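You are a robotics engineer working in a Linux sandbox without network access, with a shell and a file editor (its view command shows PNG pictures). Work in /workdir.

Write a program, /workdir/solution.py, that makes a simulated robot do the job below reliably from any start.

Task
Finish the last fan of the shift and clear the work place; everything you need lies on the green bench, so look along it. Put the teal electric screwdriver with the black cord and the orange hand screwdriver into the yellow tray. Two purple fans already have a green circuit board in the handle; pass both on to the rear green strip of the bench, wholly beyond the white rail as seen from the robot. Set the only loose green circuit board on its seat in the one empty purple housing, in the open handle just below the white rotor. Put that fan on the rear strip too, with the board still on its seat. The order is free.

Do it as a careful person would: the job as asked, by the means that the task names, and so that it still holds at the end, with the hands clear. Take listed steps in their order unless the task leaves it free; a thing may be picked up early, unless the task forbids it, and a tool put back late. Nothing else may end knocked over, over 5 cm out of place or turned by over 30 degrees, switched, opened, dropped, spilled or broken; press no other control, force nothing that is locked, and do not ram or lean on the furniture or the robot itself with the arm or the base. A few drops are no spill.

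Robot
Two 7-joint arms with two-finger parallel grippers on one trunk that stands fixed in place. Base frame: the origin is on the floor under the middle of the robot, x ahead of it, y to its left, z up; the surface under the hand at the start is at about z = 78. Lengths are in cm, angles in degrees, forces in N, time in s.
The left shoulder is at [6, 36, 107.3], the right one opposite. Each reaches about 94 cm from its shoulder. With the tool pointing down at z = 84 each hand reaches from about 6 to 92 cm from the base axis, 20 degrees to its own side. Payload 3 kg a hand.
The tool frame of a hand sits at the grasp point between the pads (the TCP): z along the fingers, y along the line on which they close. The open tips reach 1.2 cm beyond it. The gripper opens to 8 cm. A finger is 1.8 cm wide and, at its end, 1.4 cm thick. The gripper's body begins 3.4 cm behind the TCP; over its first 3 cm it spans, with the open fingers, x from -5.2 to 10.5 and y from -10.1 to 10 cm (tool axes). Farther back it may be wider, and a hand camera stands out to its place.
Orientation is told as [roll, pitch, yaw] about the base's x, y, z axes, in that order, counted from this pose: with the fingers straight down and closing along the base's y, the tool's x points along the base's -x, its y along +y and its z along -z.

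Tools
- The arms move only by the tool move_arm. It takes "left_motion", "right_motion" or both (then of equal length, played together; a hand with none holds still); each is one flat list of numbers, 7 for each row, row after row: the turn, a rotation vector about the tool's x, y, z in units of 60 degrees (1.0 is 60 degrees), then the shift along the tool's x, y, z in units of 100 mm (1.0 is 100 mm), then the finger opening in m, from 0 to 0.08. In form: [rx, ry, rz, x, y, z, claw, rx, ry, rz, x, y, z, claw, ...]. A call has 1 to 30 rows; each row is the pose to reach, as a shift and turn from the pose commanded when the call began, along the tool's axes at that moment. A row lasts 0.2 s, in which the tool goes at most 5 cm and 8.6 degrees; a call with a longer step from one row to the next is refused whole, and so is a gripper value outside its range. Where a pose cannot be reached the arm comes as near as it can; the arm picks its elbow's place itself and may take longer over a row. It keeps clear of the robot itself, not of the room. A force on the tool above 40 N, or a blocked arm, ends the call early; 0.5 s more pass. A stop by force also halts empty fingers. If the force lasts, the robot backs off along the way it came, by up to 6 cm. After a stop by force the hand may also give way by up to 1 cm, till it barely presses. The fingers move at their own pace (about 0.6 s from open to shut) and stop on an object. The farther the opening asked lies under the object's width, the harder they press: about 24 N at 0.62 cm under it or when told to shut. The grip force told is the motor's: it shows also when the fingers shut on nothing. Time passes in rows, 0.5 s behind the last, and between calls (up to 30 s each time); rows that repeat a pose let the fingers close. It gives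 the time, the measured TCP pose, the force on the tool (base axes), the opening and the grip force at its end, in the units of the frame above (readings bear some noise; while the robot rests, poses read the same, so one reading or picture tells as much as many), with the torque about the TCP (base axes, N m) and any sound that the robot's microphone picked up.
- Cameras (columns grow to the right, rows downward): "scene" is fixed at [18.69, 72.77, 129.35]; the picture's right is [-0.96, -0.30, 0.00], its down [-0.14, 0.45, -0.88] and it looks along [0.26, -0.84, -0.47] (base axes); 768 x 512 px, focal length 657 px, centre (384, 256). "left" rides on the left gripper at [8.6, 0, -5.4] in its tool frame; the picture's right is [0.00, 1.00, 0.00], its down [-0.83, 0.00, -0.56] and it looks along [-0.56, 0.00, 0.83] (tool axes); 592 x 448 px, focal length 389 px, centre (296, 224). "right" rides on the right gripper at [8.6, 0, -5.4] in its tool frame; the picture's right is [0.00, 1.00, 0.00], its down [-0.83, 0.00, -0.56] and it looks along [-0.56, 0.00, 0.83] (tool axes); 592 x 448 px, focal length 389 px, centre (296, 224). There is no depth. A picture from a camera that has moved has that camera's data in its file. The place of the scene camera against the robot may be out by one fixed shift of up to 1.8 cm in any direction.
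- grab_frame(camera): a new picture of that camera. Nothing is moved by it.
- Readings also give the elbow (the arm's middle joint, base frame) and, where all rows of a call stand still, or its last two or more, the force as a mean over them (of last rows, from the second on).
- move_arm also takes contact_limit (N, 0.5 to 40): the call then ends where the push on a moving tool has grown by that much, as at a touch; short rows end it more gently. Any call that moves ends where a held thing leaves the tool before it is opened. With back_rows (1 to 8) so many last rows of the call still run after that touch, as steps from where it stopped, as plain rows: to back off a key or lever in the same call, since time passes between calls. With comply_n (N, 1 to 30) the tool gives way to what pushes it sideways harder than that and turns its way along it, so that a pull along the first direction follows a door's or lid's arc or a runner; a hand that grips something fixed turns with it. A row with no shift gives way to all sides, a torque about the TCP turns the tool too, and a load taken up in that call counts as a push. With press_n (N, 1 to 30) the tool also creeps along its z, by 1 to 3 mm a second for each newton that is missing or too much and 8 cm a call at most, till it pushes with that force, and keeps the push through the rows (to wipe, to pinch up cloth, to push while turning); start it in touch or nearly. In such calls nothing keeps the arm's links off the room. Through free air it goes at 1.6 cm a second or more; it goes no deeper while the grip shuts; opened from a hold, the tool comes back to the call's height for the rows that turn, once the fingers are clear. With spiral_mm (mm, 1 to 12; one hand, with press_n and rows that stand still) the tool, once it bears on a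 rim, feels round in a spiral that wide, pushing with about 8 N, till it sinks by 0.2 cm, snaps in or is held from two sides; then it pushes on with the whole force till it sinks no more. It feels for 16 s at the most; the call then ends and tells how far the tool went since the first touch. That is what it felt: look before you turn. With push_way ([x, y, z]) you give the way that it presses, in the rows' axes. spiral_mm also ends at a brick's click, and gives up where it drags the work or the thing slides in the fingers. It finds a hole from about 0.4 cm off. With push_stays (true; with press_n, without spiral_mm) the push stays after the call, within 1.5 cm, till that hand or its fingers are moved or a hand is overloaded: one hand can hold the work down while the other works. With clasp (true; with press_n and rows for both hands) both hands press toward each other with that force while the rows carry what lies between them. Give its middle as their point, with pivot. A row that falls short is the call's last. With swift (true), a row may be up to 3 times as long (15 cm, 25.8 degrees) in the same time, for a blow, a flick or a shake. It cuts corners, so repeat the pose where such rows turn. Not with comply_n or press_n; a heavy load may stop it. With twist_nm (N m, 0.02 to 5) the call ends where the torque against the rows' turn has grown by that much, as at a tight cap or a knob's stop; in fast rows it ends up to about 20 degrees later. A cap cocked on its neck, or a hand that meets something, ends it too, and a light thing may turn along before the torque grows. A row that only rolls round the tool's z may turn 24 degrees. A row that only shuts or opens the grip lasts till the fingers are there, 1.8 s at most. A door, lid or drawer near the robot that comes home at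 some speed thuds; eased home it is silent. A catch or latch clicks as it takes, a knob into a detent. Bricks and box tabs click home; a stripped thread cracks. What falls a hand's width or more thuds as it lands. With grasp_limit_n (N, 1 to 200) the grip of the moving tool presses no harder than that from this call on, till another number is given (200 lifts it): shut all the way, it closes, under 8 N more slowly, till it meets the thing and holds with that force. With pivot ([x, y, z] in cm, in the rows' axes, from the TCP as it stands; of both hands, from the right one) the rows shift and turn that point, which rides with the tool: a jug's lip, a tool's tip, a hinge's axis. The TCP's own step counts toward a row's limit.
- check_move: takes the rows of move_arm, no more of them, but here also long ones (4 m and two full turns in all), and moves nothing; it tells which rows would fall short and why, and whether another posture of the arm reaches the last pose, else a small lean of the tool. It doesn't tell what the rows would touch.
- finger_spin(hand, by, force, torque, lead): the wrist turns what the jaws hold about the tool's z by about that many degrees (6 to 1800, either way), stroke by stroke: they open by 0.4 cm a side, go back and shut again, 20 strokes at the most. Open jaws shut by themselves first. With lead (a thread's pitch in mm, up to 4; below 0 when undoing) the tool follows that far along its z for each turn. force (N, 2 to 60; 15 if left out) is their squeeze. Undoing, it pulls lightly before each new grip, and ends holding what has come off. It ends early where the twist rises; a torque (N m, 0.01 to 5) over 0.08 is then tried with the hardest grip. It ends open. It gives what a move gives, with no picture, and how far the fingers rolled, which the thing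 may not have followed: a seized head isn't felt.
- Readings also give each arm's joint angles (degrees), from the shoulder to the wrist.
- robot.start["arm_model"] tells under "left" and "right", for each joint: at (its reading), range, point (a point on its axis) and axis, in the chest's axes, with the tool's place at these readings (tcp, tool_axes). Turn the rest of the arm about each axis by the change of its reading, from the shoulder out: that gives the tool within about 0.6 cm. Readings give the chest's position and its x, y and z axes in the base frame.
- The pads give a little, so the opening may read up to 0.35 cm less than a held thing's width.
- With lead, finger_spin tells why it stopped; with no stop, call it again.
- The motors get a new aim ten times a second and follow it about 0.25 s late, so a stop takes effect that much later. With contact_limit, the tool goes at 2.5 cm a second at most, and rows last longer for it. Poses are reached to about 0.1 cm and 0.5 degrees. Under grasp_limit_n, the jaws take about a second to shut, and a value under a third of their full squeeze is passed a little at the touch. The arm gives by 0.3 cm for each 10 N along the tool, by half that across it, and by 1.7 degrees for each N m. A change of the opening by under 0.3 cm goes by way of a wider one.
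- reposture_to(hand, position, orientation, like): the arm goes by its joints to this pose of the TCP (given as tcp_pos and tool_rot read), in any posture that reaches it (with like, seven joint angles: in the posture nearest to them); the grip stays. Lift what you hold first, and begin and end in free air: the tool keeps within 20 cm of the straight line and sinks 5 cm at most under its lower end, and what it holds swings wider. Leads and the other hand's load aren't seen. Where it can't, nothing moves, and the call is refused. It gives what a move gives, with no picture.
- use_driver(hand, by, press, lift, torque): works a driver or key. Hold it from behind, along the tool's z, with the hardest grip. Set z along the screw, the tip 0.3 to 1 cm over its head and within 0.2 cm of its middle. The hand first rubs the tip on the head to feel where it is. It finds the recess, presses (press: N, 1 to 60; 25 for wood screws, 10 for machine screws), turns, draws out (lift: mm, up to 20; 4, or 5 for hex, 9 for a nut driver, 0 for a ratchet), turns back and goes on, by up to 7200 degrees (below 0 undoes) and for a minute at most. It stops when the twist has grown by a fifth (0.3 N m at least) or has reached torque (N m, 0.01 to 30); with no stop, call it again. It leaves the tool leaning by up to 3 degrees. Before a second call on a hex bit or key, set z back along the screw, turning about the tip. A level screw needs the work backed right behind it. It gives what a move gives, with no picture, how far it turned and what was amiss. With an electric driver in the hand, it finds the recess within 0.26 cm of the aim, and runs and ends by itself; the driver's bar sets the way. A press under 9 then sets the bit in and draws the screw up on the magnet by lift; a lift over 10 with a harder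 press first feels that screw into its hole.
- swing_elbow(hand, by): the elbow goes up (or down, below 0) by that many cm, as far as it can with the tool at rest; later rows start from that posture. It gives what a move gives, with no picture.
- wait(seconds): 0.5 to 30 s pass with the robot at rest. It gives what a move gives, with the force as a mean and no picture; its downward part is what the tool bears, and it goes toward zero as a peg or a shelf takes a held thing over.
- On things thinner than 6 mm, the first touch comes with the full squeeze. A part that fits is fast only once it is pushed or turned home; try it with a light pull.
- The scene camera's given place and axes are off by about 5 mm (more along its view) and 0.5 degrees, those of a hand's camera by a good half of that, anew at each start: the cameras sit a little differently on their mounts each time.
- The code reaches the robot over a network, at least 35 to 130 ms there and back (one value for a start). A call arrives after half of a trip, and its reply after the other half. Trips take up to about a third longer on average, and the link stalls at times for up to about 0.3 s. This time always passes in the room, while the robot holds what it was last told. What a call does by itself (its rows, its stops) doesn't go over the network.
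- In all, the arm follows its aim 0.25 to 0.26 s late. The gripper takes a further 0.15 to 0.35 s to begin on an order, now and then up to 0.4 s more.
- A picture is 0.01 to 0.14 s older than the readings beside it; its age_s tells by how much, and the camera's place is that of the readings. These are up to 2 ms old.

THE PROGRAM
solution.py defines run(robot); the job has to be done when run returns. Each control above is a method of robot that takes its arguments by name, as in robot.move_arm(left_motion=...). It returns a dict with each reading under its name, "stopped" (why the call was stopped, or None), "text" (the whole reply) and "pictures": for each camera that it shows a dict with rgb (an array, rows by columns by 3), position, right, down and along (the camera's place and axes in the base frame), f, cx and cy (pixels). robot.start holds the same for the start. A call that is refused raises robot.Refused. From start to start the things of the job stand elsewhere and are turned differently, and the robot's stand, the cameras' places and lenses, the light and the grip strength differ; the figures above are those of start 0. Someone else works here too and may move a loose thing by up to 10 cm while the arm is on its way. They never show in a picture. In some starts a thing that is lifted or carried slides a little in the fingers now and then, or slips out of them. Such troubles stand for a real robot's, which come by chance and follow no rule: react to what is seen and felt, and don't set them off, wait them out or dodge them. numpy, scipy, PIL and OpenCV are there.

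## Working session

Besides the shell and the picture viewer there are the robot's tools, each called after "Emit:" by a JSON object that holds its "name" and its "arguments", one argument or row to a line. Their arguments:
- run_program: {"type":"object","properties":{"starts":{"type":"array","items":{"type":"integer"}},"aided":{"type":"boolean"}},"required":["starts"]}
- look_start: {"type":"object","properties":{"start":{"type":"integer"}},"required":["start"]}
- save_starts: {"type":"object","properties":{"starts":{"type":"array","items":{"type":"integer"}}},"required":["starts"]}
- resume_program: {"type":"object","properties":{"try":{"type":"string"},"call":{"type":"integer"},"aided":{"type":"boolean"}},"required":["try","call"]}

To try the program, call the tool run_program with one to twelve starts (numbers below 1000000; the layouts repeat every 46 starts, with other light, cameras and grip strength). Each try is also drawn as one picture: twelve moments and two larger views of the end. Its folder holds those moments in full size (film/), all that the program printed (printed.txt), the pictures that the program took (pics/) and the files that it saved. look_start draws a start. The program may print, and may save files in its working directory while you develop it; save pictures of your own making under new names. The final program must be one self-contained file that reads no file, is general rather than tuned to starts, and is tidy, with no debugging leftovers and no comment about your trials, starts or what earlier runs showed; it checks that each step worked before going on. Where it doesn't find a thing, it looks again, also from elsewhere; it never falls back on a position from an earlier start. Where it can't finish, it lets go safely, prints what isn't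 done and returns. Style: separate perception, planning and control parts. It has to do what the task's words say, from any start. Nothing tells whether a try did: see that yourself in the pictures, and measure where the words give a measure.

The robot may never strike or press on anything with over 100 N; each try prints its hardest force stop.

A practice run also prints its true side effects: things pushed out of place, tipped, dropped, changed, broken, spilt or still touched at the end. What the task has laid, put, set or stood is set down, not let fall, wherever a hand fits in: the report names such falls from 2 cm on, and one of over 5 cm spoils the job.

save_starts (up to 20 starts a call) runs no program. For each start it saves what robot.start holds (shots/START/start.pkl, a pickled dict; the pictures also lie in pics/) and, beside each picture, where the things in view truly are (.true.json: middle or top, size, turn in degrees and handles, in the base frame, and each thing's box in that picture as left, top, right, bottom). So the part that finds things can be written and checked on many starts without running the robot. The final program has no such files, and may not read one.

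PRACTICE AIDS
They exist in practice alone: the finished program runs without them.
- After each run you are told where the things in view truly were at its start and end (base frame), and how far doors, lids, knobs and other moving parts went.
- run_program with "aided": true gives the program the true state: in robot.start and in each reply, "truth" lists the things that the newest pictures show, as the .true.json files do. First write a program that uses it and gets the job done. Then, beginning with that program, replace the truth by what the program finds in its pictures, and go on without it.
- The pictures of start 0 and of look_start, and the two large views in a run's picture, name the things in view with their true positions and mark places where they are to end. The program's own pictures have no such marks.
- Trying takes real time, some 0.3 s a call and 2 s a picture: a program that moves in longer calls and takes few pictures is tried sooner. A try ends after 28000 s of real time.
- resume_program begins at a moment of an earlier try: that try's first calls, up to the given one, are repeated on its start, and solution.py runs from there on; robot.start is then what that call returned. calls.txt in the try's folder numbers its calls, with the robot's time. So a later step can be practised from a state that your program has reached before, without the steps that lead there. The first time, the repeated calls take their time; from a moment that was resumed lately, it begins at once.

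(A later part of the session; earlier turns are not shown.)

```bash
cd /workdir && cat src/c3_bench.py
```

```text
def refine(model, views, place):
    """A match brought to its edges."""
    fit = max((snap_outline(model.edges, views, [place.raised(level).turned(turn) for turn in (-3, 0, 3)], model.grain)
               for level in model.levels), key=lambda fit: fit.support)
    for start in (place, fit.pose.at_height(BENCH_Z)):
        if model is FAN and fit.support < 0.8:
            leaning = fit_leaning_fan(views, start)
            fit = leaning if leaning.support > fit.support + 0.1 else fit
    return fit


def fit_leaning_fan(views, place):
    """The full pose of a fan that may stand half on the rail."""
    pivot = pose(0.0, -1.0, 3.6)
    places = [(place @ pivot).raised(lift) @ pose(0, 0, 0, *angles) @ pivot.inverse()
              for lift in (0.0, 0.7, 1.4) for angles in product((-2.5, 0.0, 2.5), (-7, 0, 7), range(-12, 13, 3))]
    return snap_outline(FAN.edges, views, places, 1.3, FREE, tries=8)


def fit_leaning_driver(model, views, place):
    """The full pose of a screwdriver that may lie on the edge of something, from views of both sides."""
    _, place = max((climb(model, views, place.raised(lift).values, ROUND) for lift in (0.0, 1.5, 3.0)), key=lambda match: match[0])
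    return snap_outline(model.edges, views, [place], 0.5, ROUND)


def mount_from_fingers(picture, tool):
    """A camera's correction, from where it sees its own open fingers, and the support for it."""
    view = View(picture, tool, WIDE_OPEN, np.zeros(6))
    view.clear = view.mask([])
    fit = fit_outline(finger_edges(WIDE_OPEN), [view], tool @ NEAR_FACE, np.zeros(6), (0.6, 0.4, 0.25, 0.12, 0.07, 0.05), True)
    return view.mount, fit.support


def mount_from_fan(views, fan):
    """Correct the camera that took these views, from all sides of a fan; gives the fan's fit."""
    points = np.vstack([edge.points for edge in FAN_SHELL])[::4]
    pixels = [view.project(snap_outline(FAN_SHELL, [view], [fan], 0.8, LEVEL).pose.world(points)) for view in views]

    def misses(state):
        world = pose(*state[:2], fan.pos[2], state[2]).world(points)
        return np.r_[np.ravel([view.project(world, state[3:]) for view in views] - np.array(pixels)), 2.0 * state[3:] / MOUNT_LEEWAY]

    state = least_squares(misses, np.r_[fan.pos[:2], fan.yaw, views[0].mount]).x
    views[0].mount[:] = state[3:]
    return fit_outline(FAN_SHELL, views, pose(*state[:2], fan.pos[2], state[2]), FLAT, (0.12, 0.07, 0.05), True)


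def find_rail(views):
    places = np.array([(x, 0, BENCH_Z, yaw, 0, 0) for x in np.arange(45.0, 90.0, RAIL.grain) for yaw in np.arange(-10.0, 10.1, 1.0)])
    scores = agreement(RAIL, views, places)
    if scores.max() < RAIL.pass_mark:
        return None
    return fit_outline(RAIL.edges, views, pose(*places[scores.argmax()]), FLAT, (0.8, 0.4)).pose


def emptiness(view, fan):
    """How much more a fan's seat looks bare than covered by a board."""
    return (fit_outline(EMPTY_SEAT, [view], fan, FLAT, (0.1, 0.05)).support
            - snap_outline(BOARD.edges, [view], [fan @ SEAT], 0.3).support)


def fit_tilted_board(views, place):
    """The board's full pose, from views of several sides."""
    starts = [replace(place, pitch=place.pitch + pitch, roll=place.roll + roll)
              for pitch, roll in ((0, 0), (-12, 0), (12, 0), (-8, 8), (-8, -8))]
    return max((fit_outline(BOARD.edges, views, start, FREE) for start in starts), key=lambda fit: fit.support)


def board_on_fan(view, fan):
    """Where the board lies on a fan, or None."""
    places = [fan.pose @ SEAT]
    for place in search(replace(BOARD, pass_mark=0.0), [view], lambda spots: gaps(spots, fan.discs).min(axis=1) < 0.0,
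                        level=fan.pose.pos[2] + 2.9):
        places += [replace(place, pitch=pitch) for pitch in (0.0, 20.0)]
    fit = max((snap_outline(BOARD.edges, [view], [place], 0.4, FREE) for place in places), key=lambda fit: fit.support)
    return fit.pose if fit.support > 0.58 else None


def board_in_hand(view, hold):
    """The hand's true pose in the frame of the board that it holds, or None; hold is what that pose last was."""
    expected = view.tool @ hold.inverse()
    best = fit_outline(HELD_BOARD, [view], expected, FREE, (0.15, 0.1, 0.07, 0.05))
    for pitch, radius, handicap in ((0.0, 0.2, 0.02), *((pitch, 0.5, 0.1) for pitch in (10.0, -10.0, 22.0, -22.0))):
        if best.support < 0.78:
            fit = snap_outline(HELD_BOARD, [view], [expected @ pose(0, 0, 0, pitch=pitch)], radius, FREE)
            best = fit if fit.support > best.support + handicap else best
    return best.pose.inverse() @ view.tool if best.support > 0.57 else None


def fan_under_hand(view, fan):
    """A fan's pose as seen past the held board, or None; a touch on its handle tips it a little."""
    fits = (snap_outline(FAN_ASLANT, [view], [fan.turned(turn) for turn in np.arange(-most, most + 0.1, 2.5)], radius, LEVEL)
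            for most, radius in ((5.0, 0.8), (25.0, 1.5)))
    for level in fits:
        tipped = fit_outline(FAN_ASLANT, [view], level.pose, FREE)
        fit = tipped if tipped.support > level.support + 0.04 else level
        if fit.support > 0.6:
            return fit.pose
    return None


def lead_crosses(view, points):
    return view.sample("red", view.project(points)).max() > 0.5


def is_near(place, goal, within, degrees):
    return distance(place, goal) < within and turn_between(place, goal) < degrees


def is_seated(board, gap=0.14):
    """Whether a board, given in its fan's frame, lies on the seat or at most a gap above it."""
    off = board.pos - SEAT.pos
    return np.linalg.norm(off[:2]) < 0.25 and off[2] < gap and board.tilt < 4.0 and abs(board.yaw) < 6.0


def is_over_seat(board):
    """Whether a board, given in its fan's frame, lies over the seat, if only on a lead."""
    off = board.pos - SEAT.pos
    return np.linalg.norm(off[:2]) < 0.4 and off[2] < 0.55 and board.tilt < 10.0


@dataclass(eq=False)
class Thing:
    """Something on the bench; its pose is None until it has been seen."""
    model: Model
    pose: Pose = None

    @property
    def discs(self):
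        return self.discs_at(self.pose)

    def discs_at(self, place):
        """The discs (x, y, radius, top) that would cover it there."""
        outline = np.array(self.model.outline)
        tops = place.world(outline[:, [0, 1, 3]])
        return np.c_[tops[:, :2], outline[:, 2], tops[:, 2]]

    def middle_at(self, place):
        discs = self.discs_at(place)
        low, high = discs.min(axis=0), discs.max(axis=0)
        return np.r_[(low[:2] + high[:2]) / 2, 0.4 * place.pos[2] + 0.6 * high[3]]

    @contextmanager
    def supposed_at(self, place):
        actual, self.pose = self.pose, place
        try:
            yield
        finally:
            self.pose = actual

    def still_in(self, view):
        fit = fit_outline(self.model.edges, [view], self.pose)
        return fit.support > 0.7 * self.model.least_support and distance(fit.pose, self.pose) < 0.6


class Bench:
    """What is known of the work place."""
    CELLS = np.stack(np.meshgrid(np.arange(10.0, 110.0), np.arange(-90.0, 90.0), BENCH_Z, indexing="ij"), axis=-1)[:, :, 0]

    def __init__(self):
        self.tray, self.screw_box, self.board = Thing(TRAY), Thing(SCREW_BOX), Thing(BOARD)
        self.drivers, self.fans = [Thing(MANUAL), Thing(ELECTRIC)], [Thing(FAN) for _ in range(3)]
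        self.large = [self.tray, *self.fans, *self.drivers, self.screw_box]
        self.rail = self.open_fan = None
        self.green = np.zeros(self.CELLS.shape[:2], bool)
        self.top, self.free_space = np.zeros(self.green.shape), np.zeros(self.green.shape)

    def is_on_fan(self, thing):
        return thing is self.board and thing.pose.pos[2] > BENCH_Z + 2.0

    def obstacles(self, *but):
        things = [thing for thing in (*self.large, self.board) if thing.pose is not None and thing not in but and not self.is_on_fan(thing)]
        return np.vstack([np.empty((0, 4)), *(thing.discs for thing in things)])

    def map_values(self, chart, points):
        return ndimage.map_coordinates(chart, (points[:, :2] - self.CELLS[0, 0, :2]).T, order=1)

    def room(self, points):
        """How far these points are from the bench's edge and from large things of no known kind."""
        return self.map_values(self.free_space, points)

    def read(self, views):
        """Take what is still unknown from views of the whole bench."""
        self.rail = self.rail or find_rail(views)
        for view in views:
            self.green |= view.shows(self.CELLS) & (view.sample("bench", view.project(self.CELLS)) > 0.5)
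        cells = cv2.findNonZero(cv2.medianBlur(self.green.astype(np.uint8), 5))
        if cells is not None:
            cv2.fillConvexPoly(self.top, cv2.convexHull(cells), 1.0)
        for thing in self.large:
            if thing.pose is None:
                thing.pose = next(iter(self.candidates(thing, views)), None)
        covered = gaps(self.CELLS, self.obstacles()).min(axis=-1, initial=np.inf) < 1.5
        self.free_space = ndimage.distance_transform_edt(ndimage.median_filter(self.green | covered, 9))
        if self.board.pose is None:
            self.board.pose = next(iter(self.candidates(self.board, views)), None)

    def matches(self, thing, views, allowed, count):
        """The likeliest poses of a thing on the bench or, for a screwdriver, on top of something."""
        return (search(thing.model, views, allowed, count)
                or (search(thing.model, views, allowed, count, BENCH_Z + 2.0) if thing in self.drivers else []))

    def candidates(self, thing, views):
        """The likeliest poses of a thing, apart from where others lie."""
        others = self.obstacles(thing, self.board, self.tray if thing in self.drivers else None)

        def allowed(spots):
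            beside_others = gaps(spots, others).min(axis=1, initial=np.inf) > 0.0
            return beside_others & (self.room(spots) > 1.0 if thing is self.board else self.map_values(self.top, spots) > 0.9)

        return self.matches(thing, views, allowed, 3)

    def fit_near(self, thing, view, guess):
        """A thing's fit in a close look, or None if it does not lie about where it was guessed to."""
        region = np.vstack([thing.discs_at(guess)[:, :3], np.r_[guess.world(thing.model.anchor.points[0])[:2], 2.0]])
        places = self.matches(thing, [view], lambda spots: gaps(spots, region).min(axis=1) < 1.0, 1)
        return refine(thing.model, [view], places[0]) if places else None

    def may_lean(self, thing, place):
        """Whether a thing that seems to be at this place may lie partly on something else."""
        discs = thing.discs_at(place)
        return (place.pos[2] > BENCH_Z + 1.0 or self.touches_rail(discs)
                or (gaps(discs, self.obstacles(thing)) - discs[:, 2:3]).min(initial=np.inf) < -0.8)

    def past_rail(self, discs):
        """How far each disc lies beyond the rail's far edge."""
        return self.rail.local(discs[:, :3])[:, 0] - discs[:, 2] - RAIL_HALF_WIDTH

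    def short_of_rail(self, discs):
        """How far each disc lies before the rail's near edge."""
        return -self.rail.local(discs[:, :3])[:, 0] - discs[:, 2] - RAIL_HALF_WIDTH

    def touches_rail(self, discs):
        return bool((np.maximum(self.past_rail(discs), self.short_of_rail(discs)) < 0.0).any())

    def in_tray(self, discs):
        return bool((np.abs(self.tray.pose.local(discs[:, :3])[:, :2]) < TRAY_INSIDE).all())
```

```bash
cd /workdir && cat src/d_plan.py src/d2_plan.py
```

```text
# ----------------------------------------------------------------------------------------------
# Planning
# ----------------------------------------------------------------------------------------------

class Kinematics:
    """One arm's reach, with its elbow up."""
    MARGINS = np.array([10.0, 10.0, 10.0, 6.0, 10.0, 10.0, 10.0])
    LEAST_ELBOW_BEND = 45.0
    WRIST = np.array([0.0, 0.0, 28.0])
    SHOULDER_RADIUS = 20.0

    def __init__(self, start, side):
        model = start["arm_model"][side]
        chest, axes = np.array(start["chest position"], float), np.array(start["chest axes"], float)
        self.side, self.sense = side, 1.0 if side == "right" else -1.0
        self.zero = np.array(model["at"], float)
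        self.limits = np.array(model["range"], float)
        self.points = np.array(model["point"]) @ axes + chest
        self.axes = np.array(model["axis"]) @ axes
        self.tcp = np.array(model["tcp"]) @ axes + chest
        self.tool_axes = (np.array(model["tool_axes"]) @ axes).T
        self.shoulder, self.other_shoulder = self.points[0], self.points[0] * [1.0, -1.0, 1.0]

    def chain(self, joints):
        """A point on each joint's axis, the axes, and the tool's place and axes."""
        turns = Rotation.from_rotvec(self.axes * (joints - self.zero)[:, None], degrees=True).as_matrix()
        rot, shift, points, axes = np.eye(3), np.zeros(3), [], []
        for point, axis, turn in zip(self.points, self.axes, turns):
            points.append(rot @ point + shift)
            axes.append(rot @ axis)
            shift = shift + rot @ (point - turn @ point)
            rot = rot @ turn
        return np.array(points), np.array(axes), rot @ self.tcp + shift, rot @ self.tool_axes

    def is_wound(self, joints, tool):
        """Whether the shoulder has turned over, or the elbow has sunk far under its planned place."""
        planned = self.inverse(tool)
        return planned is not None and (abs(joints[2]) > 65.0 or self.chain(planned)[0][3, 2] - self.chain(joints)[0][3, 2] > 7.0)

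    def azimuth(self, pos):
        return np.degrees(np.arctan2(pos[1] - self.shoulder[1], pos[0] - self.shoulder[0]))

    def unwound(self, tool):
        """The same pose, with its yaw counted the way round that the last joint can go."""
        middle = self.azimuth(tool.pos) - self.sense * self.limits[6].mean()
        return replace(tool, yaw=middle + wrap(tool.yaw - middle))

    def inverse(self, tool):
        azimuth, axes = self.azimuth(tool.pos), tool.tool_axes
        last = self.sense * (azimuth - self.unwound(tool).yaw)
        joints = np.array([self.sense * azimuth, 10.0, 0.0, 115.0, 0.0, 75.0, last])
        for _ in range(25):
            points, hinges, tcp, rot = self.chain(joints)
            error = np.r_[(tool.pos - tcp) / 30.0, Rotation.from_matrix(axes @ rot.T).as_rotvec()]
            if np.linalg.norm(error) < 2e-3:
                return joints
            jacobian = np.vstack([np.cross(hinges, tcp - points).T / 30.0, hinges.T])
            jacobian[:, 2] = 0.0
            step = jacobian.T @ np.linalg.solve(jacobian @ jacobian.T + 1e-3 * np.eye(6), error)
            joints = joints + np.degrees(step) * min(1.0, 0.4 / np.abs(step).max())
        return None

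    def slack(self, *tools):
        """The least room, in degrees, that any joint has left at these poses; below 0 if out of reach."""
        least = np.inf
        for tool in tools:
            joints = self.inverse(tool)
            if joints is None or np.linalg.norm(tool.world(self.WRIST)[:2] - self.other_shoulder[:2]) < self.SHOULDER_RADIUS:
                return -90.0
            room = np.minimum(joints - self.limits[:, 0], self.limits[:, 1] - joints) - self.MARGINS
            least = min(least, room.min(), joints[3] - self.LEAST_ELBOW_BEND)
            if least < 0:
                break
        return least

    def swing(self, start, goal, step, turn):
        """Poses from start to goal along which the joints turn evenly, and never sink below both ends."""
        first, last = self.inverse(start), self.inverse(goal)
        if first is None or last is None:
            return straight(start, goal, step, turn)
        floor, count = min(start.pos[2], goal.pos[2]), 1
        while True:
            places = [self.chain(first + (last - first) * k / count)[2:] for k in range(1, count)]
            poses = [Pose.of([*tcp[:2], max(tcp[2], floor)], axes @ TOOL_DOWN) for tcp, axes in places] + [goal]
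            longest = max(max(distance(a, b) / step, turn_between(a, b) / turn) for a, b in zip([start] + poses, poses))
            longest = max(longest, abs(last[6] - first[6]) / count / 90.0)
            if longest <= 1.0:
                return poses
            count = int(count * longest) + 1


def straight(start, goal, step, turn):
    """Evenly spaced poses on the straight line from start to goal."""
    change = Rotation.from_matrix(start.rot.T @ goal.rot).as_rotvec()
    count = int(max(distance(start, goal) / step, turn_between(start, goal) / turn)) + 1
    return [Pose.of(start.pos + (goal.pos - start.pos) * k / count, start.rot @ Rotation.from_rotvec(change * k / count).as_matrix())
            for k in range(1, count + 1)]


def viewpoint(target, span, yaw, slant=0.0):
    """The tool pose whose camera looks at a point, slant degrees off the vertical."""
    tool = pose(0, 0, 0, yaw, CAMERA_LEAN - slant)
    return tool.shifted(np.asarray(target) - tool.tool_axes @ (CAMERA_OFFSET + CAMERA_AXIS * span))


def lift_needed(underside, tool, obstacles, beside, above):
    """How far the tool must rise till each point is that far beside or above every obstacle."""
    points = tool.world(underside[:, :3])
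    over = gaps(points, obstacles) - underside[:, 3:] < beside
    return float(np.max((obstacles[:, 3] + above - points[:, 2:])[over], initial=0.0))


def board_by_corner(x, y, z, pitch, roll):
    """The board's pose in the fan's frame, told by its lower corner beside the USB socket."""
    return pose(x, y, z, 0.0, pitch, roll) @ pose(-1.61, 1.42, 0.1)


def way(*steps):
    return [board_by_corner(*step) for step in steps]


# Two leads arch over the seat. The board dives between them, slides under one, and sidesteps the other.
WAY_IN = way((0.2, -2.0, 5.5, 30, 8), (0.2, -2.0, 3.8, 30, 8))
UNDER_LEAD = way((0.2, -2.0, 3.3, 30, 8), (0.75, -2.0, 3.13, 25, 8), (1.5, -2.05, 3.12, 20, 8))
PAST_LEAD = way((1.45, -2.1, 3.45, 18, 0), (1.45, -2.6, 3.5, 17, 0), (1.5, -2.6, 3.78, 12, 0), (2.15, -2.6, 3.78, 11, 0),
                (2.15, -2.6, 3.78, -4, 0))
OVER_WALL, OVER_SEAT = way((1.83, -2.12, 3.78, -5, 0), (1.83, -2.12, 3.55, 0, 0))
# From over the seat, its corner dips between the ribs and feels for one of them; then it is laid flat.
DIPPED, *WAY_DOWN = way((1.83, -2.08, 3.12, 3, 8), (1.86, -2.29, 3.12, 3, 8), (1.86, -2.28, 3.13, 2, 0), (1.83, -2.18, 3.13, 2, 0))


@dataclass(frozen=True)
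class Transfer:
    side: str
    grip: Grip
    goal: Pose


class Planner:
    """Chooses hands, grips, places and paths."""
    RAIL_MARGIN = 3.0

    def __init__(self, reaches, bench):
        self.reaches, self.bench = reaches, bench
        self.failures = Counter()
        self.missed = {side: [] for side in reaches}

    def forget_failures(self, thing):
        self.failures = Counter({key: count for key, count in self.failures.items() if key[0] is not thing})

    def can_stand(self, side, tool, gap, obstacles, slack=0.0):
        return (lift_needed(hand_underside(gap), tool, obstacles, 0.3, 0.3) == 0.0
                and all(distance(tool, missed) > 4.0 or turn_between(tool, missed) > 25.0 for missed in self.missed[side])
                and self.reaches[side].slack(tool, tool.at_height(max(tool.pos[2], TRAVEL_Z))) > slack)

    def viewpoint(self, sides, target, span, yaw, slant):
        """The hand and pose that come nearest to the view asked for."""
        obstacles = self.bench.obstacles()
        for more_slant, slack in ((0.0, 8.0), (0.0, 0.0), (15.0, 0.0), (30.0, 0.0)):
            for side in sides:
                for turn in (0, 20, -20, 40, -40, 60, -60, 90, -90, 120, -120, 150, -150, 180):
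                    tool = viewpoint(target, span, yaw + turn, slant + more_slant)
                    if self.can_stand(side, tool.raised(-1.0), WIDE_OPEN, obstacles, slack):
                        return side, tool
        return None, None

    def holds(self, thing, grips, slack=0.0):
        """The hands and grips that can take a thing from where it lies, be that on the open fan."""
        obstacles = self.bench.obstacles(thing, self.bench.open_fan if self.bench.is_on_fan(thing) else None)
        return [(side, grip) for side in self.reaches for grip in grips
                if self.can_stand(side, thing.pose @ grip.pose, grip.opening, obstacles, slack)]

    def carry_path(self, side, thing, grip, start, end, bow=0.0):
        """Tool poses from above start to above end, bowed to one side, each no higher than it has to be; None if out of reach."""
        reach = self.reaches[side]
        start, end = reach.unwound(replace(start, pitch=end.pitch, roll=end.roll)), reach.unwound(end)
        count = int(max(np.hypot(distance(start, end), np.pi * bow) / 1.9, abs(end.yaw - start.yaw) / 4.0)) + 2
        low, aside = min(start.pos[2], end.pos[2]), np.cross(UP, end.pos - start.pos)
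        bows = np.outer(np.sin(np.linspace(0.0, np.pi, count)), aside * bow / max(np.linalg.norm(aside), 1e-6))
        path = [pose(*values).shifted(shift).at_height(low) for values, shift in zip(np.linspace(start.values, end.values, count), bows)]
        load = np.c_[grip.pose.local(thing.model.underside[:, :3]), thing.model.underside[:, 3]]
        underside = np.vstack([hand_underside(grip.width), load])
        whole_bench = [0.0, 0.0, np.inf, BENCH_Z + thing.model.carry_height - 0.6]
        obstacles = np.vstack([self.bench.obstacles(thing), whole_bench])
        lifts = ndimage.maximum_filter1d([lift_needed(underside, tool, obstacles, 0.6, 0.6) for tool in path], 5)
        path = [tool.raised(lift) for tool, lift in zip(path, lifts)]
        return path if reach.slack(*path[::4]) > (3.0 if bow else -3.0) else None

    def safest_path(self, side, thing, grip, start, end):
        """The carry path that passes over other things least, and stays well on the bench; None if out of reach."""
        def risk(path):
            centres = np.array([(tool @ grip.pose.inverse()).pos for tool in path])
            room = self.bench.room(centres)
            near_edge = np.sum(room < min(room[0], room[-1], 8.0) - 1.0)
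            lifted = np.sum(centres[:, 2] > BENCH_Z + thing.model.rest.pos[2] + thing.model.carry_height + 0.7)
            return 0.15 * len(path) + lifted + 2.0 * near_edge

        paths = [self.carry_path(side, thing, grip, start, end, bow) for bow in (0.0, -6.0, 6.0, -12.0, 12.0, -19.0, 19.0)]
        return min(filter(None, paths), key=risk, default=None)

    def transfer(self, thing, grips, goals, serves=lambda: True, slack=0.0):
        """The shortest, lowest way to bring a thing to a goal at which serves() holds; None if there is none."""
        def effort(goal):
            return 0.1 * distance(start, goal) + 0.02 * abs(wrap(goal.yaw - start.yaw))

        def is_useful(goal):
            with thing.supposed_at(goal):
                return serves()

        start, obstacles = thing.pose, self.bench.obstacles(thing)
        holds = [(side, grip) for side, grip in self.holds(thing, grips, slack) if self.failures[thing, side, grip] < 2]
        best, least = None, np.inf
        for goal in sorted(goals, key=effort) if holds else ():
            if effort(goal) + 2.0 * thing.model.carry_height + grips[0].pose.pos[2] > least:
                break
            fitting = [(side, grip) for side, grip in holds if self.can_stand(side, goal @ grip.pose, grip.opening, obstacles, slack)]
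            for side, grip in fitting if fitting and is_useful(goal) else ():
                path = self.carry_path(side, thing, grip, start @ grip.pose, goal @ grip.pose)
                if path:
                    lift = np.array([tool.pos[2] for tool in path]) - (goal @ grip.pose).pos[2]
                    cost = (effort(goal) + lift.max() + lift.mean() + 0.02 * abs(path[-1].yaw - path[0].yaw)
                            + grip.pose.pos[2] + 5.0 * self.failures[thing, side, grip])
                    if cost < least:
                        best, least = Transfer(side, grip, goal), cost
        return best

    def relocation(self, thing, serves=lambda: True):
        """A transfer to a bare place at which serves() holds."""
        spots = self.work_spots(thing)
        return next(filter(None, (self.transfer(thing, grips, spots, serves) for grips in thing.model.grips)), None)

    def vacant(self, thing, spots, margin):
        """Those spots at which the thing keeps a margin from all others."""
        obstacles = self.bench.obstacles(thing)
        return [spot for spot, discs in zip(spots, map(thing.discs_at, spots))
                if (gaps(discs, obstacles) - discs[:, 2:3]).min(initial=np.inf) > margin]

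    def bare(self, thing, spots, margin):
        """Those spots at which the thing lies on bare bench, with a margin from all others."""
        return self.vacant(thing, [spot for spot, discs in zip(spots, map(thing.discs_at, spots))
                                   if (self.bench.room(discs) - discs[:, 2]).min() > 0.6 * margin], margin)

    def tray_layouts(self):
        """The layouts in which the cord leads away from the robot; first the one that turns its screwdriver least."""
        tray, electric = self.bench.tray.pose, self.bench.drivers[1].pose
        layouts = [{model: tray.turned(turn) @ spot for model, spot in layout.items()} for layout in TRAY_LAYOUTS for turn in (0, 180)]
        return sorted((layout for layout in layouts if layout[ELECTRIC].rot[0, 0] < 0.0),
                      key=lambda layout: turn_between(layout[ELECTRIC], electric or tray))

    def tray_spots(self, driver):
        """A screwdriver's place in the tray or, should the other one be in the way, places near it."""
        spots = [layout[driver.model] for layout in self.tray_layouts()]
        nearby = [spot @ pose(x, y, 0.0, turn) for spot in spots for x in (-0.7, 0.0, 0.7) for y in range(-3, 4) for turn in range(-12, 13, 4)]
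        return self.vacant(driver, spots, 0.8)[:1] or self.vacant(driver, nearby, 0.3)

    def rear_spots(self, fan):
        spots = [self.bench.rail @ pose(0.0, y, 0.0, yaw) for y in np.arange(-50.0, 50.0, 2.0) for yaw in np.arange(0.0, 360.0, 30.0)]
        spots = [spot.shifted(self.bench.rail.rot[:, 0] * (self.RAIL_MARGIN - self.bench.past_rail(fan.discs_at(spot)).min()))
                 for spot in spots]
        return self.bare(fan, spots, 2.5)

    def work_spots(self, thing):
        """Bare places on the robot's side of the rail."""
        steps = np.arange(-45.0, 45.1, 3.0)
        points = np.array([(x, y) for x in steps for y in steps]) + thing.pose.pos[:2]
        spots = [pose(x, y, BENCH_Z, thing.pose.yaw + turn) @ thing.model.rest
                 for x, y in points[self.bench.room(points) > 1.0] for turn in (0, 30, -30, 75, -75, 180)]
        return self.bare(thing, [spot for spot in spots if self.bench.short_of_rail(thing.discs_at(spot)).min() > 2.0], 1.5)

    def delivery(self, thing, goals):
        """A transfer to one of the goals or, if no good grip allows one, to a place from which one can be made."""
        best, *others = thing.model.grips
        return goals and (self.transfer(thing, best, goals) or self.transfer(thing, others[0], goals)
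                          or self.relocation(thing, lambda: self.transfer(thing, best, goals, slack=3.0)))

    def seating_sides(self, slack=0.0):
        """The hands that can take the board and seat it in the open fan, as both lie."""
        board, fan, grip = self.bench.board, self.bench.open_fan, SOCKET_GRIPS[0]
        if self.bench.touches_rail(fan.discs[:1]):
            return []
        obstacles = self.bench.obstacles(board, fan)
        tools = [fan.pose @ step @ grip.pose for step in (WAY_IN[0], UNDER_LEAD[0], PAST_LEAD[-2], DIPPED, WAY_DOWN[-1])]
        return [side for side, _ in self.holds(board, [grip], slack)
                if all(self.can_stand(side, tool, grip.opening, obstacles, slack) for tool in tools)
                and self.carry_path(side, board, grip, board.pose @ grip.pose, tools[0])]

    def seating_aid(self):
        """The thing to move, and its transfer, so that one hand can then seat the board, or the board be moved."""
        board, fan = self.bench.board, self.bench.open_fan
        with fan.supposed_at(None):
            board_lies_well = self.holds(board, SOCKET_GRIPS[:1], 3.0)
        if board_lies_well:
            return fan, self.relocation(fan, lambda: self.seating_sides(3.0))
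        if self.holds(board, BOARD.grips[0]):
            return board, self.relocation(board, lambda: self.holds(board, SOCKET_GRIPS[:1], 5.0))
        return fan, self.relocation(fan, lambda: self.holds(board, BOARD.grips[0], 3.0))
```

```bash
cd /workdir && cat src/e_control.py
```

```text
# ----------------------------------------------------------------------------------------------
# Control
# ----------------------------------------------------------------------------------------------

class Trouble(Exception):
    """A step did not go as planned."""


class Slipped(Trouble):
    """The held thing left the fingers."""


class Touched(Trouble):
    """The hand met something."""


class FellShort(Trouble):
    """The arm's posture kept it from a pose."""


class Arm:
    """Moves one hand, and keeps track of where it was told to be (aim) and where it is (tool)."""
    ROWS_A_CALL = 20
    TOUCH = 5.0
    FREE_Z = BENCH_Z + 24.0

    def __init__(self, robot, side):
        self.robot, self.side = robot, side
        self.kinematics = Kinematics(robot.start, side)
        self.mount, self.mount_support = np.zeros(6), 0.0
        self.opening, self.held_width = WIDE_OPEN, 0.0
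        self.discrepancies = []
        self.read(robot.start)
        self.aim = self.tool

    def read(self, reply):
        roll, pitch, yaw = reply[f"{self.side}_tool_rot"]
        self.tool = pose(*reply[f"{self.side}_tcp_pos"], yaw, pitch, roll)
        self.width = reply[f"{self.side}_gripper_width"]
        self.force = float(np.linalg.norm(reply[f"{self.side}_wrist_force"]))
        self.joints = np.array(reply[f"{self.side}_joint angles"], float)
        return reply

    def order(self, control, **arguments):
        try:
            return self.read(control(**arguments))["stopped"] or ""
        except self.robot.Refused as refusal:
            raise Trouble(f"a move was refused: {refusal}") from refusal

    def picture(self):
        """A new view; until the camera is well calibrated, its sight of the open fingers serves for that too."""
        picture = self.robot.grab_frame(camera=self.side)["pictures"][self.side]
        tool = self.tool_at(picture)
        if self.mount_support < 0.92 and self.width > WIDE_OPEN - 0.05:
            mount, support = mount_from_fingers(picture, tool)
            if support > self.mount_support:
                self.mount[:], self.mount_support = mount, support
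        return View(picture, tool, self.width, self.mount)

    def tool_at(self, picture):
        """Halfway between the last reading and what the picture tells, once their steady difference is taken out."""
        self.discrepancies.append(picture["position"] - self.tool.pos - self.tool.tool_axes @ CAMERA_OFFSET)
        return self.tool.shifted((self.discrepancies[-1] - np.median(self.discrepancies, axis=0)) / 2.0)

    def play(self, poses, **limits):
        """Run through poses that lie one row apart."""
        for first in range(0, len(poses), self.ROWS_A_CALL):
            part, axes, rows = poses[first:first + self.ROWS_A_CALL], self.aim.tool_axes, []
            for tool in part:
                turn = Rotation.from_matrix(axes.T @ tool.tool_axes).as_rotvec(degrees=True)
                rows += [*(turn / 60.0), *((tool.pos - self.aim.pos) @ axes / 10.0), self.opening / 100.0]
            stopped = self.order(self.robot.move_arm, **{f"{self.side}_motion": [float(v) for v in rows]}, **limits)
            arrived = not stopped and distance(self.tool, part[-1]) < 1.0 and turn_between(self.tool, part[-1]) < 5.0
            self.aim = part[-1] if arrived else self.tool
            if "left the tool" in stopped or self.width < 0.5 * self.held_width - 0.05:
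                self.held_width = 0.0
                raise Slipped("the held thing left the fingers")
            if stopped:
                raise Touched(stopped)
            if not arrived:
                raise FellShort(f"the {self.side} arm fell short")

    def move(self, *goals, step=4.0, turn=7.5, **limits):
        """Go through the goals in straight lines."""
        poses = [self.aim]
        for goal in goals:
            poses += straight(poses[-1], goal, step, turn)
        self.play(poses[1:], **limits)

    def swing(self, goal, step=4.0, turn=7.5):
        """Rise over all things, swing over to above the goal, and sink to it."""
        start, end = (tool.at_height(max(tool.pos[2], TRAVEL_Z)) for tool in (self.aim, goal))
        self.play(straight(self.aim, start, step, turn) + self.kinematics.swing(start, end, step, turn)
                  + straight(end, goal, step, turn))

    def travel(self, goal):
        """Bring the empty hand to a pose, with the arm in about the posture that the plans count on."""
        with suppress(FellShort):
            self.swing(goal)
            if not self.kinematics.is_wound(self.joints, goal):
                return
        with suppress(Trouble):
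            self.unwind(goal.at_height(max(goal.pos[2], self.FREE_Z)))
        self.swing(goal)

    def unwind(self, goal):
        """Rise into free air and go to a pose by the joints, in the posture that the plans count on."""
        joints = self.kinematics.inverse(goal)
        if joints is not None:
            with suppress(FellShort):
                self.move(self.aim.at_height(max(self.aim.pos[2], self.FREE_Z)))
            self.order(self.robot.reposture_to, hand=self.side, position=goal.pos.tolist(),
                       orientation=[float(goal.roll), float(goal.pitch), float(goal.yaw)], like=joints.tolist())
            self.aim = self.tool

    def settle(self, goal, within=0.06, tries=3):
        """Take out what is left between the measured pose and the goal."""
        for _ in range(tries):
            if distance(self.tool, goal) < within and turn_between(self.tool, goal) < 10.0 * within:
                return
            if self.force > self.TOUCH:
                raise Touched("the hand bears on something")
            turned = goal.rot @ self.tool.rot.T @ self.aim.rot
            self.play([Pose.of(self.aim.pos + goal.pos - self.tool.pos, turned)] * 2)

    def fingers(self, opening, force=200):
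        """Open or shut the fingers and wait till they stand."""
        self.opening = opening
        for _ in range(4):
            before = self.width
            self.play([self.aim] * 4, grasp_limit_n=force)
            if min(abs(self.width - opening), abs(self.width - before)) < 0.1:
                return

    def take(self, tool, grip):
        """Sink from above onto a grip and shut the fingers."""
        self.move(tool.backed(0.45), contact_limit=self.TOUCH)
        self.settle(tool.backed(0.45))
        self.move(tool, step=0.15)
        self.settle(tool)
        self.fingers(0.0, grip.force)
        if abs(self.width - grip.width) > 0.28 * grip.width:
            raise Trouble(f"the fingers met {self.width:.1f} cm instead of {grip.width:.1f} cm")
        self.held_width = self.width

    def carry(self, path):
        """Lift the load and take it along a path, gently enough to stop should it sag and catch on something."""
        self.move(path[0], step=1.0, turn=4.5)
        self.move(*path[1:], step=2.0, turn=4.5, contact_limit=2.0 * self.TOUCH)

    def set_down(self, tool, leeway):
        """Sink till the held thing rests, let go and rise clear of it; it may rest leeway cm higher than planned."""
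        with suppress(Touched):
            self.move(tool, contact_limit=self.TOUCH)
        if self.tool.pos[2] - tool.pos[2] > leeway:
            raise Touched("the held thing met something on its way down")
        self.release()

    def release(self, by=RELEASE):
        self.held_width = 0.0
        self.fingers(min(WIDE_OPEN, self.width + by))
        self.move(self.aim.raised(3.0), step=0.5)
```

```bash
cd /workdir && cat src/f_job.py
```

```text
# ----------------------------------------------------------------------------------------------
# The job
# ----------------------------------------------------------------------------------------------

class Unseen(Trouble):
    """A picture does not show what it should."""


class Impasse(Trouble):
    """A chore cannot go on as things lie."""


class Job:
    """Each chore looks first, does the next thing that is missing, and is done only when a look shows it."""
    ROUNDS, TRIES, SEATINGS = 4, 7, 3
    HOVER = 5.0
    # Tool poses of the left hand from which the bench is surveyed; the right hand mirrors them.
    TOURS = (((40, 44, 116, 0, 20), (40, 13, 116, 0, 20), (62, 25, 112, 0, 0)),
             ((50, 52, 112, 15, 30), (34, 28, 110, 0, 25), (50, 4, 110, -15, 30), (70, 12, 110, -15, 10)))
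    PARKED = (42, 58, 112, 0, 0)

    def __init__(self, robot):
        self.arms = {side: Arm(robot, side) for side in ("right", "left")}
        self.bench = Bench()
        self.planner = Planner({side: arm.kinematics for side, arm in self.arms.items()}, self.bench)
        self.busy = self.arms["right"]
        self.load = self.hold = None
        self.finely_calibrated = set()
        self.seatings, self.board_in_place = 0, False
        self.done = {}

    @staticmethod
    def mirrored(side, station):
        sense = 1 if side == "left" else -1
        return pose(*np.multiply(station, (1, sense, 1, sense, 1)))

    def park(self):
        self.busy.opening = WIDE_OPEN
        self.busy.travel(self.mirrored(self.busy.side, self.PARKED))

    def use(self, side):
        """One hand works at a time, with the other out of its way."""
        if side != self.busy.side:
            self.park()
            self.busy = self.arms[side]
        return self.busy

    def tour(self, stations):
        views = []
        for side in sorted(self.arms, key=lambda side: side != self.busy.side):
            arm = self.use(side)
            arm.opening = WIDE_OPEN
            for station in stations:
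                with suppress(FellShort):
                    arm.travel(self.mirrored(side, station))
                views.append(arm.picture())
        return views

    def look(self, target, span, yaw, slant=0.0, side=None):
        sides = [side] if side else sorted(self.arms, key=lambda side: side != self.busy.side)
        for _ in range(3):
            side, tool = self.planner.viewpoint(sides, target, span, yaw, slant)
            if side is None:
                break
            arm = self.use(side)
            arm.opening = WIDE_OPEN
            try:
                arm.travel(tool)
                return arm.picture()
            except FellShort:
                self.planner.missed[side].append(tool)
        raise Impasse("no camera gets a view of it")

    def guesses(self, thing):
        """Where a thing may lie: where it last was, then what a wider look shows, then what whole tours show."""
        if thing.pose is not None:
            last = thing.pose
            yield last
            yield from self.bench.candidates(thing, [self.look(last.pos, 36.0, self.busy.aim.yaw)])
        for stations in self.TOURS:
            yield from self.bench.candidates(thing, self.tour(stations))

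    def find(self, thing, side=None):
        """Look closely at a thing, to know its pose; gives that view."""
        model = thing.model
        for guess in self.guesses(thing):
            yaw = guess.yaw + (90.0 if thing in self.bench.drivers else 0.0)
            yaw += 180.0 * (model is BOARD or abs(wrap(yaw - self.busy.aim.yaw)) > 90.0)
            view = self.look(thing.middle_at(guess), model.span, yaw, side=side)
            fit = self.bench.fit_near(thing, view, guess)
            if fit and thing in self.bench.drivers and self.bench.may_lean(thing, fit.pose):
                slanted = [self.look(thing.middle_at(fit.pose), model.span, yaw + turn, 25.0) for turn in (0.0, 180.0)]
                fit = fit_leaning_driver(model, [view, *slanted], fit.pose)
            if fit and fit.support > model.least_support:
                thing.pose = fit.pose
                return view
        thing.pose = None
        raise Impasse(f"the {model.name} is nowhere to be seen")

    def survey(self):
        bench, views = self.bench, []
        self.use("left")
        for stations in self.TOURS:
            views += self.tour(stations)
            bench.read(views)
            if bench.rail and all(thing.pose for thing in (*bench.large, bench.board)):
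                break
        if bench.rail is None:
            raise Impasse("the white rail is nowhere to be seen")
        scores = [emptiness(self.find(fan), fan.pose) for fan in bench.fans]
        bench.open_fan = bench.fans[int(np.argmax(scores))]
        with suppress(Impasse):
            self.find(bench.board)
        return True

    def pick(self, thing, side, grip):
        arm, tool = self.use(side), thing.pose @ grip.pose
        arm.opening = grip.opening
        try:
            arm.travel(tool.backed(self.HOVER))
            if not thing.still_in(arm.picture()):
                raise Trouble(f"the {thing.model.name} is no longer where it was")
            arm.take(tool, grip)
        except Trouble:
            self.planner.failures[thing, side, grip] += 1
            raise
        self.load = (thing, grip, tool)
        self.planner.forget_failures(thing)
        return arm

    def carry(self, end, clearance=0.0):
        thing, grip, _ = self.load
        path = self.planner.safest_path(self.busy.side, thing, grip, self.busy.aim, end)
        if path is None:
            raise Trouble(f"the {thing.model.name} cannot be carried there")
        first, *rest = (tool.raised(clearance) for tool in path)
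        self.busy.carry([first.at_height(max(first.pos[2], self.busy.aim.pos[2])), *rest])

    def put_down(self, tool, leeway=np.inf):
        thing, grip, _ = self.load
        self.busy.set_down(tool, leeway)
        thing.pose, self.load = tool @ grip.pose.inverse(), None

    def bring(self, thing, transfer):
        if not transfer:
            raise Impasse(f"no hand has a way to move the {thing.model.name}")
        self.pick(thing, transfer.side, transfer.grip)
        self.carry(transfer.goal @ transfer.grip.pose)
        self.put_down(transfer.goal @ transfer.grip.pose, leeway=1.9)

    def give_back(self):
        """Put the load, which may hang askew by now, back where it came from or, failing that, down where it is."""
        origin = self.load[2]
        try:
            self.carry(origin, clearance=2.0)
        except Slipped:
            raise
        except Trouble:
            origin = self.busy.aim.at_height(origin.pos[2])
        self.put_down(origin)

    def recover(self, trouble):
        """Leave the hand empty, clear and in a good posture."""
        arm = self.busy
        if self.load and not isinstance(trouble, Slipped):
            with suppress(Trouble):
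                self.give_back()
        if self.load:
            thing, grip, _ = self.load
            place, self.load = arm.tool @ grip.pose.inverse(), None
            thing.pose = pose(*place.pos[:2], BENCH_Z, place.yaw) @ thing.model.rest
        with suppress(Trouble):
            arm.release()
        if isinstance(trouble, FellShort):
            with suppress(Trouble):
                arm.unwind(self.mirrored(arm.side, self.PARKED))

    def stow(self, driver, other):
        """A screwdriver is stowed when it lies wholly in the tray, and leaves room there for the other."""
        bench, planner = self.bench, self.planner
        view = self.find(bench.tray)
        self.find(driver)
        for place in bench.candidates(other, [view])[:1]:
            if view.shows(other.discs_at(place)[:, [0, 1, 3]]).all() and not (other.pose and is_near(place, other.pose, 1.5, 10.0)):
                other.pose = place
        if bench.in_tray(driver.discs) and (other.pose is None or bench.in_tray(other.discs) or planner.tray_spots(other)):
            return True
        self.bring(driver, planner.delivery(driver, planner.tray_spots(driver))
                   or (bench.may_lean(driver, driver.pose) and planner.relocation(driver)))
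        return False

    def pass_on(self, fan):
        self.find(fan)
        if self.bench.past_rail(fan.discs).min() > 1.3:
            return True
        self.bring(fan, self.planner.delivery(fan, self.planner.rear_spots(fan)))
        return False

    def pass_on_last_fan(self):
        if not self.board_in_place:
            raise Impasse("its board is not seated")
        return self.pass_on(self.bench.open_fan)

    def calibrate_finely(self, side):
        """Views of the open fan from all sides correct a camera well enough for seating the board."""
        fan, arm = self.bench.open_fan, self.arms[side]
        if side in self.finely_calibrated:
            return
        views = [self.look(fan.pose.world([0.0, -0.5, 3.0]), 16.0, fan.pose.yaw + turn, slant, side)
                 for turn, slant in ((180, 0), (90, 25), (0, 0), (-90, 25))]
        before = arm.mount.copy()
        fit = mount_from_fan(views, fan.pose)
        if fit.support < 0.7:
            arm.mount[:] = before
            raise Trouble("the views of the fan do not agree")
        fan.pose, arm.mount_support = fit.pose, 1.0
        self.finely_calibrated.add(side)

    def board_views(self, side):
        board = self.bench.board.pose
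        return [self.look(board.pos, 14.0, board.yaw + turn, 35.0, side) for turn in (130.0, 230.0)]

    def measure_loose_board(self, side):
        board = self.bench.board
        fit = fit_tilted_board([self.find(board, side), *self.board_views(side)], board.pose)
        if fit.support < 0.6:
            raise Trouble("the views of the board do not agree")
        board.pose = fit.pose

    def look_into_fan(self):
        """A view of the open fan, and where the board lies on it, if it does."""
        board, fan = self.bench.board, self.bench.open_fan
        view = self.find(fan)
        place = board_on_fan(view, fan)
        for turn in (90.0, 180.0, 270.0):
            if place is None and (board.pose is None or gaps(board.pose.pos, fan.discs).min() < 0.5):
                view = self.look(fan.pose.world(SEAT.pos), BOARD.span, fan.pose.yaw + turn)
                place = board_on_fan(view, fan)
        return view, place

    def measure_board_on_fan(self, top_view):
        """The poses of the open fan and of the board on it, from the same views."""
        board, fan = self.bench.board, self.bench.open_fan
        views = [top_view, *(self.look(board.pose.pos, 15.0, fan.pose.yaw + turn, 25.0) for turn in (90.0, 180.0))]
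        fan.pose = fit_outline(FAN_SHELL, views, fan.pose, LEVEL).pose
        board.pose = fit_tilted_board([anchored(view, FAN_SHELL, fan.pose) for view in views], board.pose).pose

    def sight(self):
        """With the board held over the fan: measure both anew; gives the view and the board's pose in the fan's frame."""
        fan, view = self.bench.open_fan, self.busy.picture()
        hold, place = board_in_hand(view, self.hold), fan_under_hand(view, fan.pose)
        if hold is None or place is None:
            raise Unseen("the held board or the fan under it is not where it should be")
        self.hold, fan.pose = hold, pose(*place.pos[:2], max(place.pos[2], BENCH_Z - 0.05), place.yaw)
        return view, place.inverse() @ view.tool @ hold.inverse()

    def guide(self, places, step):
        """Take the held board through places in the fan's frame."""
        for place in places:
            tool = self.bench.open_fan.pose @ place @ self.hold
            self.busy.move(tool, step=step, turn=2.0)
            self.busy.settle(tool, 0.05, 2)

    def follow(self, place, step):
        """Bring the held board to a place, and go after the fan as the leads push it away; gives the last sight."""
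        for _ in range(3):
            self.guide([place], step)
            view, board = self.sight()
            if distance(board, place) < 0.18:
                break
        return view, board

    def dive(self):
        """Bring the held board from above the fan to under the motor's lead."""
        for place in WAY_IN:
            self.guide([place], 0.4)
            self.sight()
        self.load = None
        for lift in (0.0, -0.06, 0.06):
            *way_there, end = (place.raised(lift) for place in UNDER_LEAD)
            self.guide(way_there, 0.25)
            view, board = self.follow(end, 0.25)
            if lead_crosses(view, (self.bench.open_fan.pose @ board).world(BEHIND_SOCKET)):
                return

    def line_up(self):
        """Bring the held board to just over the seat; while it is off to one side, it stays above the wall."""
        for _ in range(8):
            board = self.sight()[1]
            if is_near(board, OVER_SEAT, 0.1, 1.5):
                return
            self.guide([OVER_WALL if board.pos[0] - OVER_SEAT.pos[0] > 0.12 else OVER_SEAT], 0.1)

    def ease_in(self):
        """Go after the seat with the lowered board; tells whether a look shows it between the ribs."""
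        board = self.sight()[1]
        for _ in range(2):
            if is_over_seat(board) and not is_seated(board, gap=0.2):
                self.guide(WAY_DOWN[-1:], 0.1)
                board = self.sight()[1]
        return is_seated(board, gap=0.2)

    def lower_onto_seat(self):
        """With the held board under the leads: line it up and lower it, anew if it does not go in."""
        for attempt in range(4):
            with suppress(Touched, Unseen):
                if attempt:
                    self.guide([OVER_SEAT], 0.1)
                self.line_up()
                self.follow(DIPPED, 0.1)
                self.guide(WAY_DOWN, 0.1)
            with suppress(Touched, Unseen):
                if self.ease_in():
                    return

    def seat_board(self, side, under_lead):
        board, fan, grip = self.bench.board, self.bench.open_fan, SOCKET_GRIPS[0]
        arm, self.hold = self.pick(board, side, grip), grip.pose
        arm.move(arm.aim.raised(0.3 if under_lead else 1.0), step=0.3)
        arm.fingers(0.0, 2.0 * grip.force)
        if under_lead:
            self.load = None
            self.sight()
        else:
            self.carry(fan.pose @ replace(WAY_IN[0], pitch=0.0, roll=0.0) @ self.hold)
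            self.dive()
        self.seatings, self.board_in_place = self.seatings + 1, False
        self.guide([*PAST_LEAD, OVER_WALL], 0.25)
        self.lower_onto_seat()
        arm.release(0.4)

    def fit_board(self):
        board, fan = self.bench.board, self.bench.open_fan
        view, on_fan = self.look_into_fan()
        self.board_in_place = False
        if on_fan:
            board.pose = on_fan
            self.measure_board_on_fan(view)
            self.board_in_place = is_over_seat(fan.pose.inverse() @ board.pose)
            if is_seated(fan.pose.inverse() @ board.pose):
                return True
            if self.board_in_place and self.seatings >= self.SEATINGS:
                raise Impasse("it lies over its seat, but not flat on it")
        else:
            self.find(board)
        sides = self.planner.seating_sides()
        if not sides:
            self.bring(*self.planner.seating_aid())
            return False
        side = min(sides, key=lambda side: (self.planner.failures[board, side, SOCKET_GRIPS[0]] // 2,
                                            side not in self.finely_calibrated, side != self.busy.side))
        if on_fan and (side != self.busy.side or side not in self.finely_calibrated):
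            self.calibrate_finely(side)
            self.use(side)
            return False
        self.calibrate_finely(side)
        if not on_fan:
            self.measure_loose_board(side)
        self.seat_board(side, distance(board.pose, fan.pose @ SEAT) < 1.0 and lead_crosses(view, board.pose.world(UNDER_MOTOR_LEAD)))
        return False

    def pursue(self, name, chore):
        """Repeat a chore till a look shows it done; tells whether it was done already."""
        self.done[name] = False
        for attempt in range(self.TRIES):
            try:
                if chore():
                    self.done[name] = True
                    return attempt == 0
            except Impasse as impasse:
                print(f"{name}: {impasse}")
                break
            except (Trouble, np.linalg.LinAlgError) as trouble:
                print(f"{name}: {trouble}")
                self.recover(trouble)
        return False

    def chores(self):
        bench = self.bench
        finished = [fan for fan in bench.fans if fan is not bench.open_fan]
        finished.sort(key=lambda fan: -fan.pose.pos[1])
        return {
            "first finished fan onto the rear strip": lambda: self.pass_on(finished[0]),
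            "second finished fan onto the rear strip": lambda: self.pass_on(finished[1]),
            "board onto its seat": self.fit_board,
            "last fan onto the rear strip": self.pass_on_last_fan,
            "hand screwdriver into the tray": lambda: self.stow(*bench.drivers),
            "electric screwdriver into the tray": lambda: self.stow(*bench.drivers[::-1]),
        }

    def work(self):
        """Go round the chores till one whole round finds them all done."""
        self.pursue("survey of the bench, and with it the whole job", self.survey)
        chores = self.chores() if self.bench.open_fan else {}
        for _ in range(self.ROUNDS):
            if all([self.pursue(name, chore) for name, chore in chores.items()]):
                break
        try:
            self.park()
        except Trouble as trouble:
            self.recover(trouble)


def run(robot):
    job = Job(robot)
    job.work()
    left_over = [name for name, done in job.done.items() if not done]
    print("Not done: " + "; ".join(left_over) if left_over else "All done.")
```

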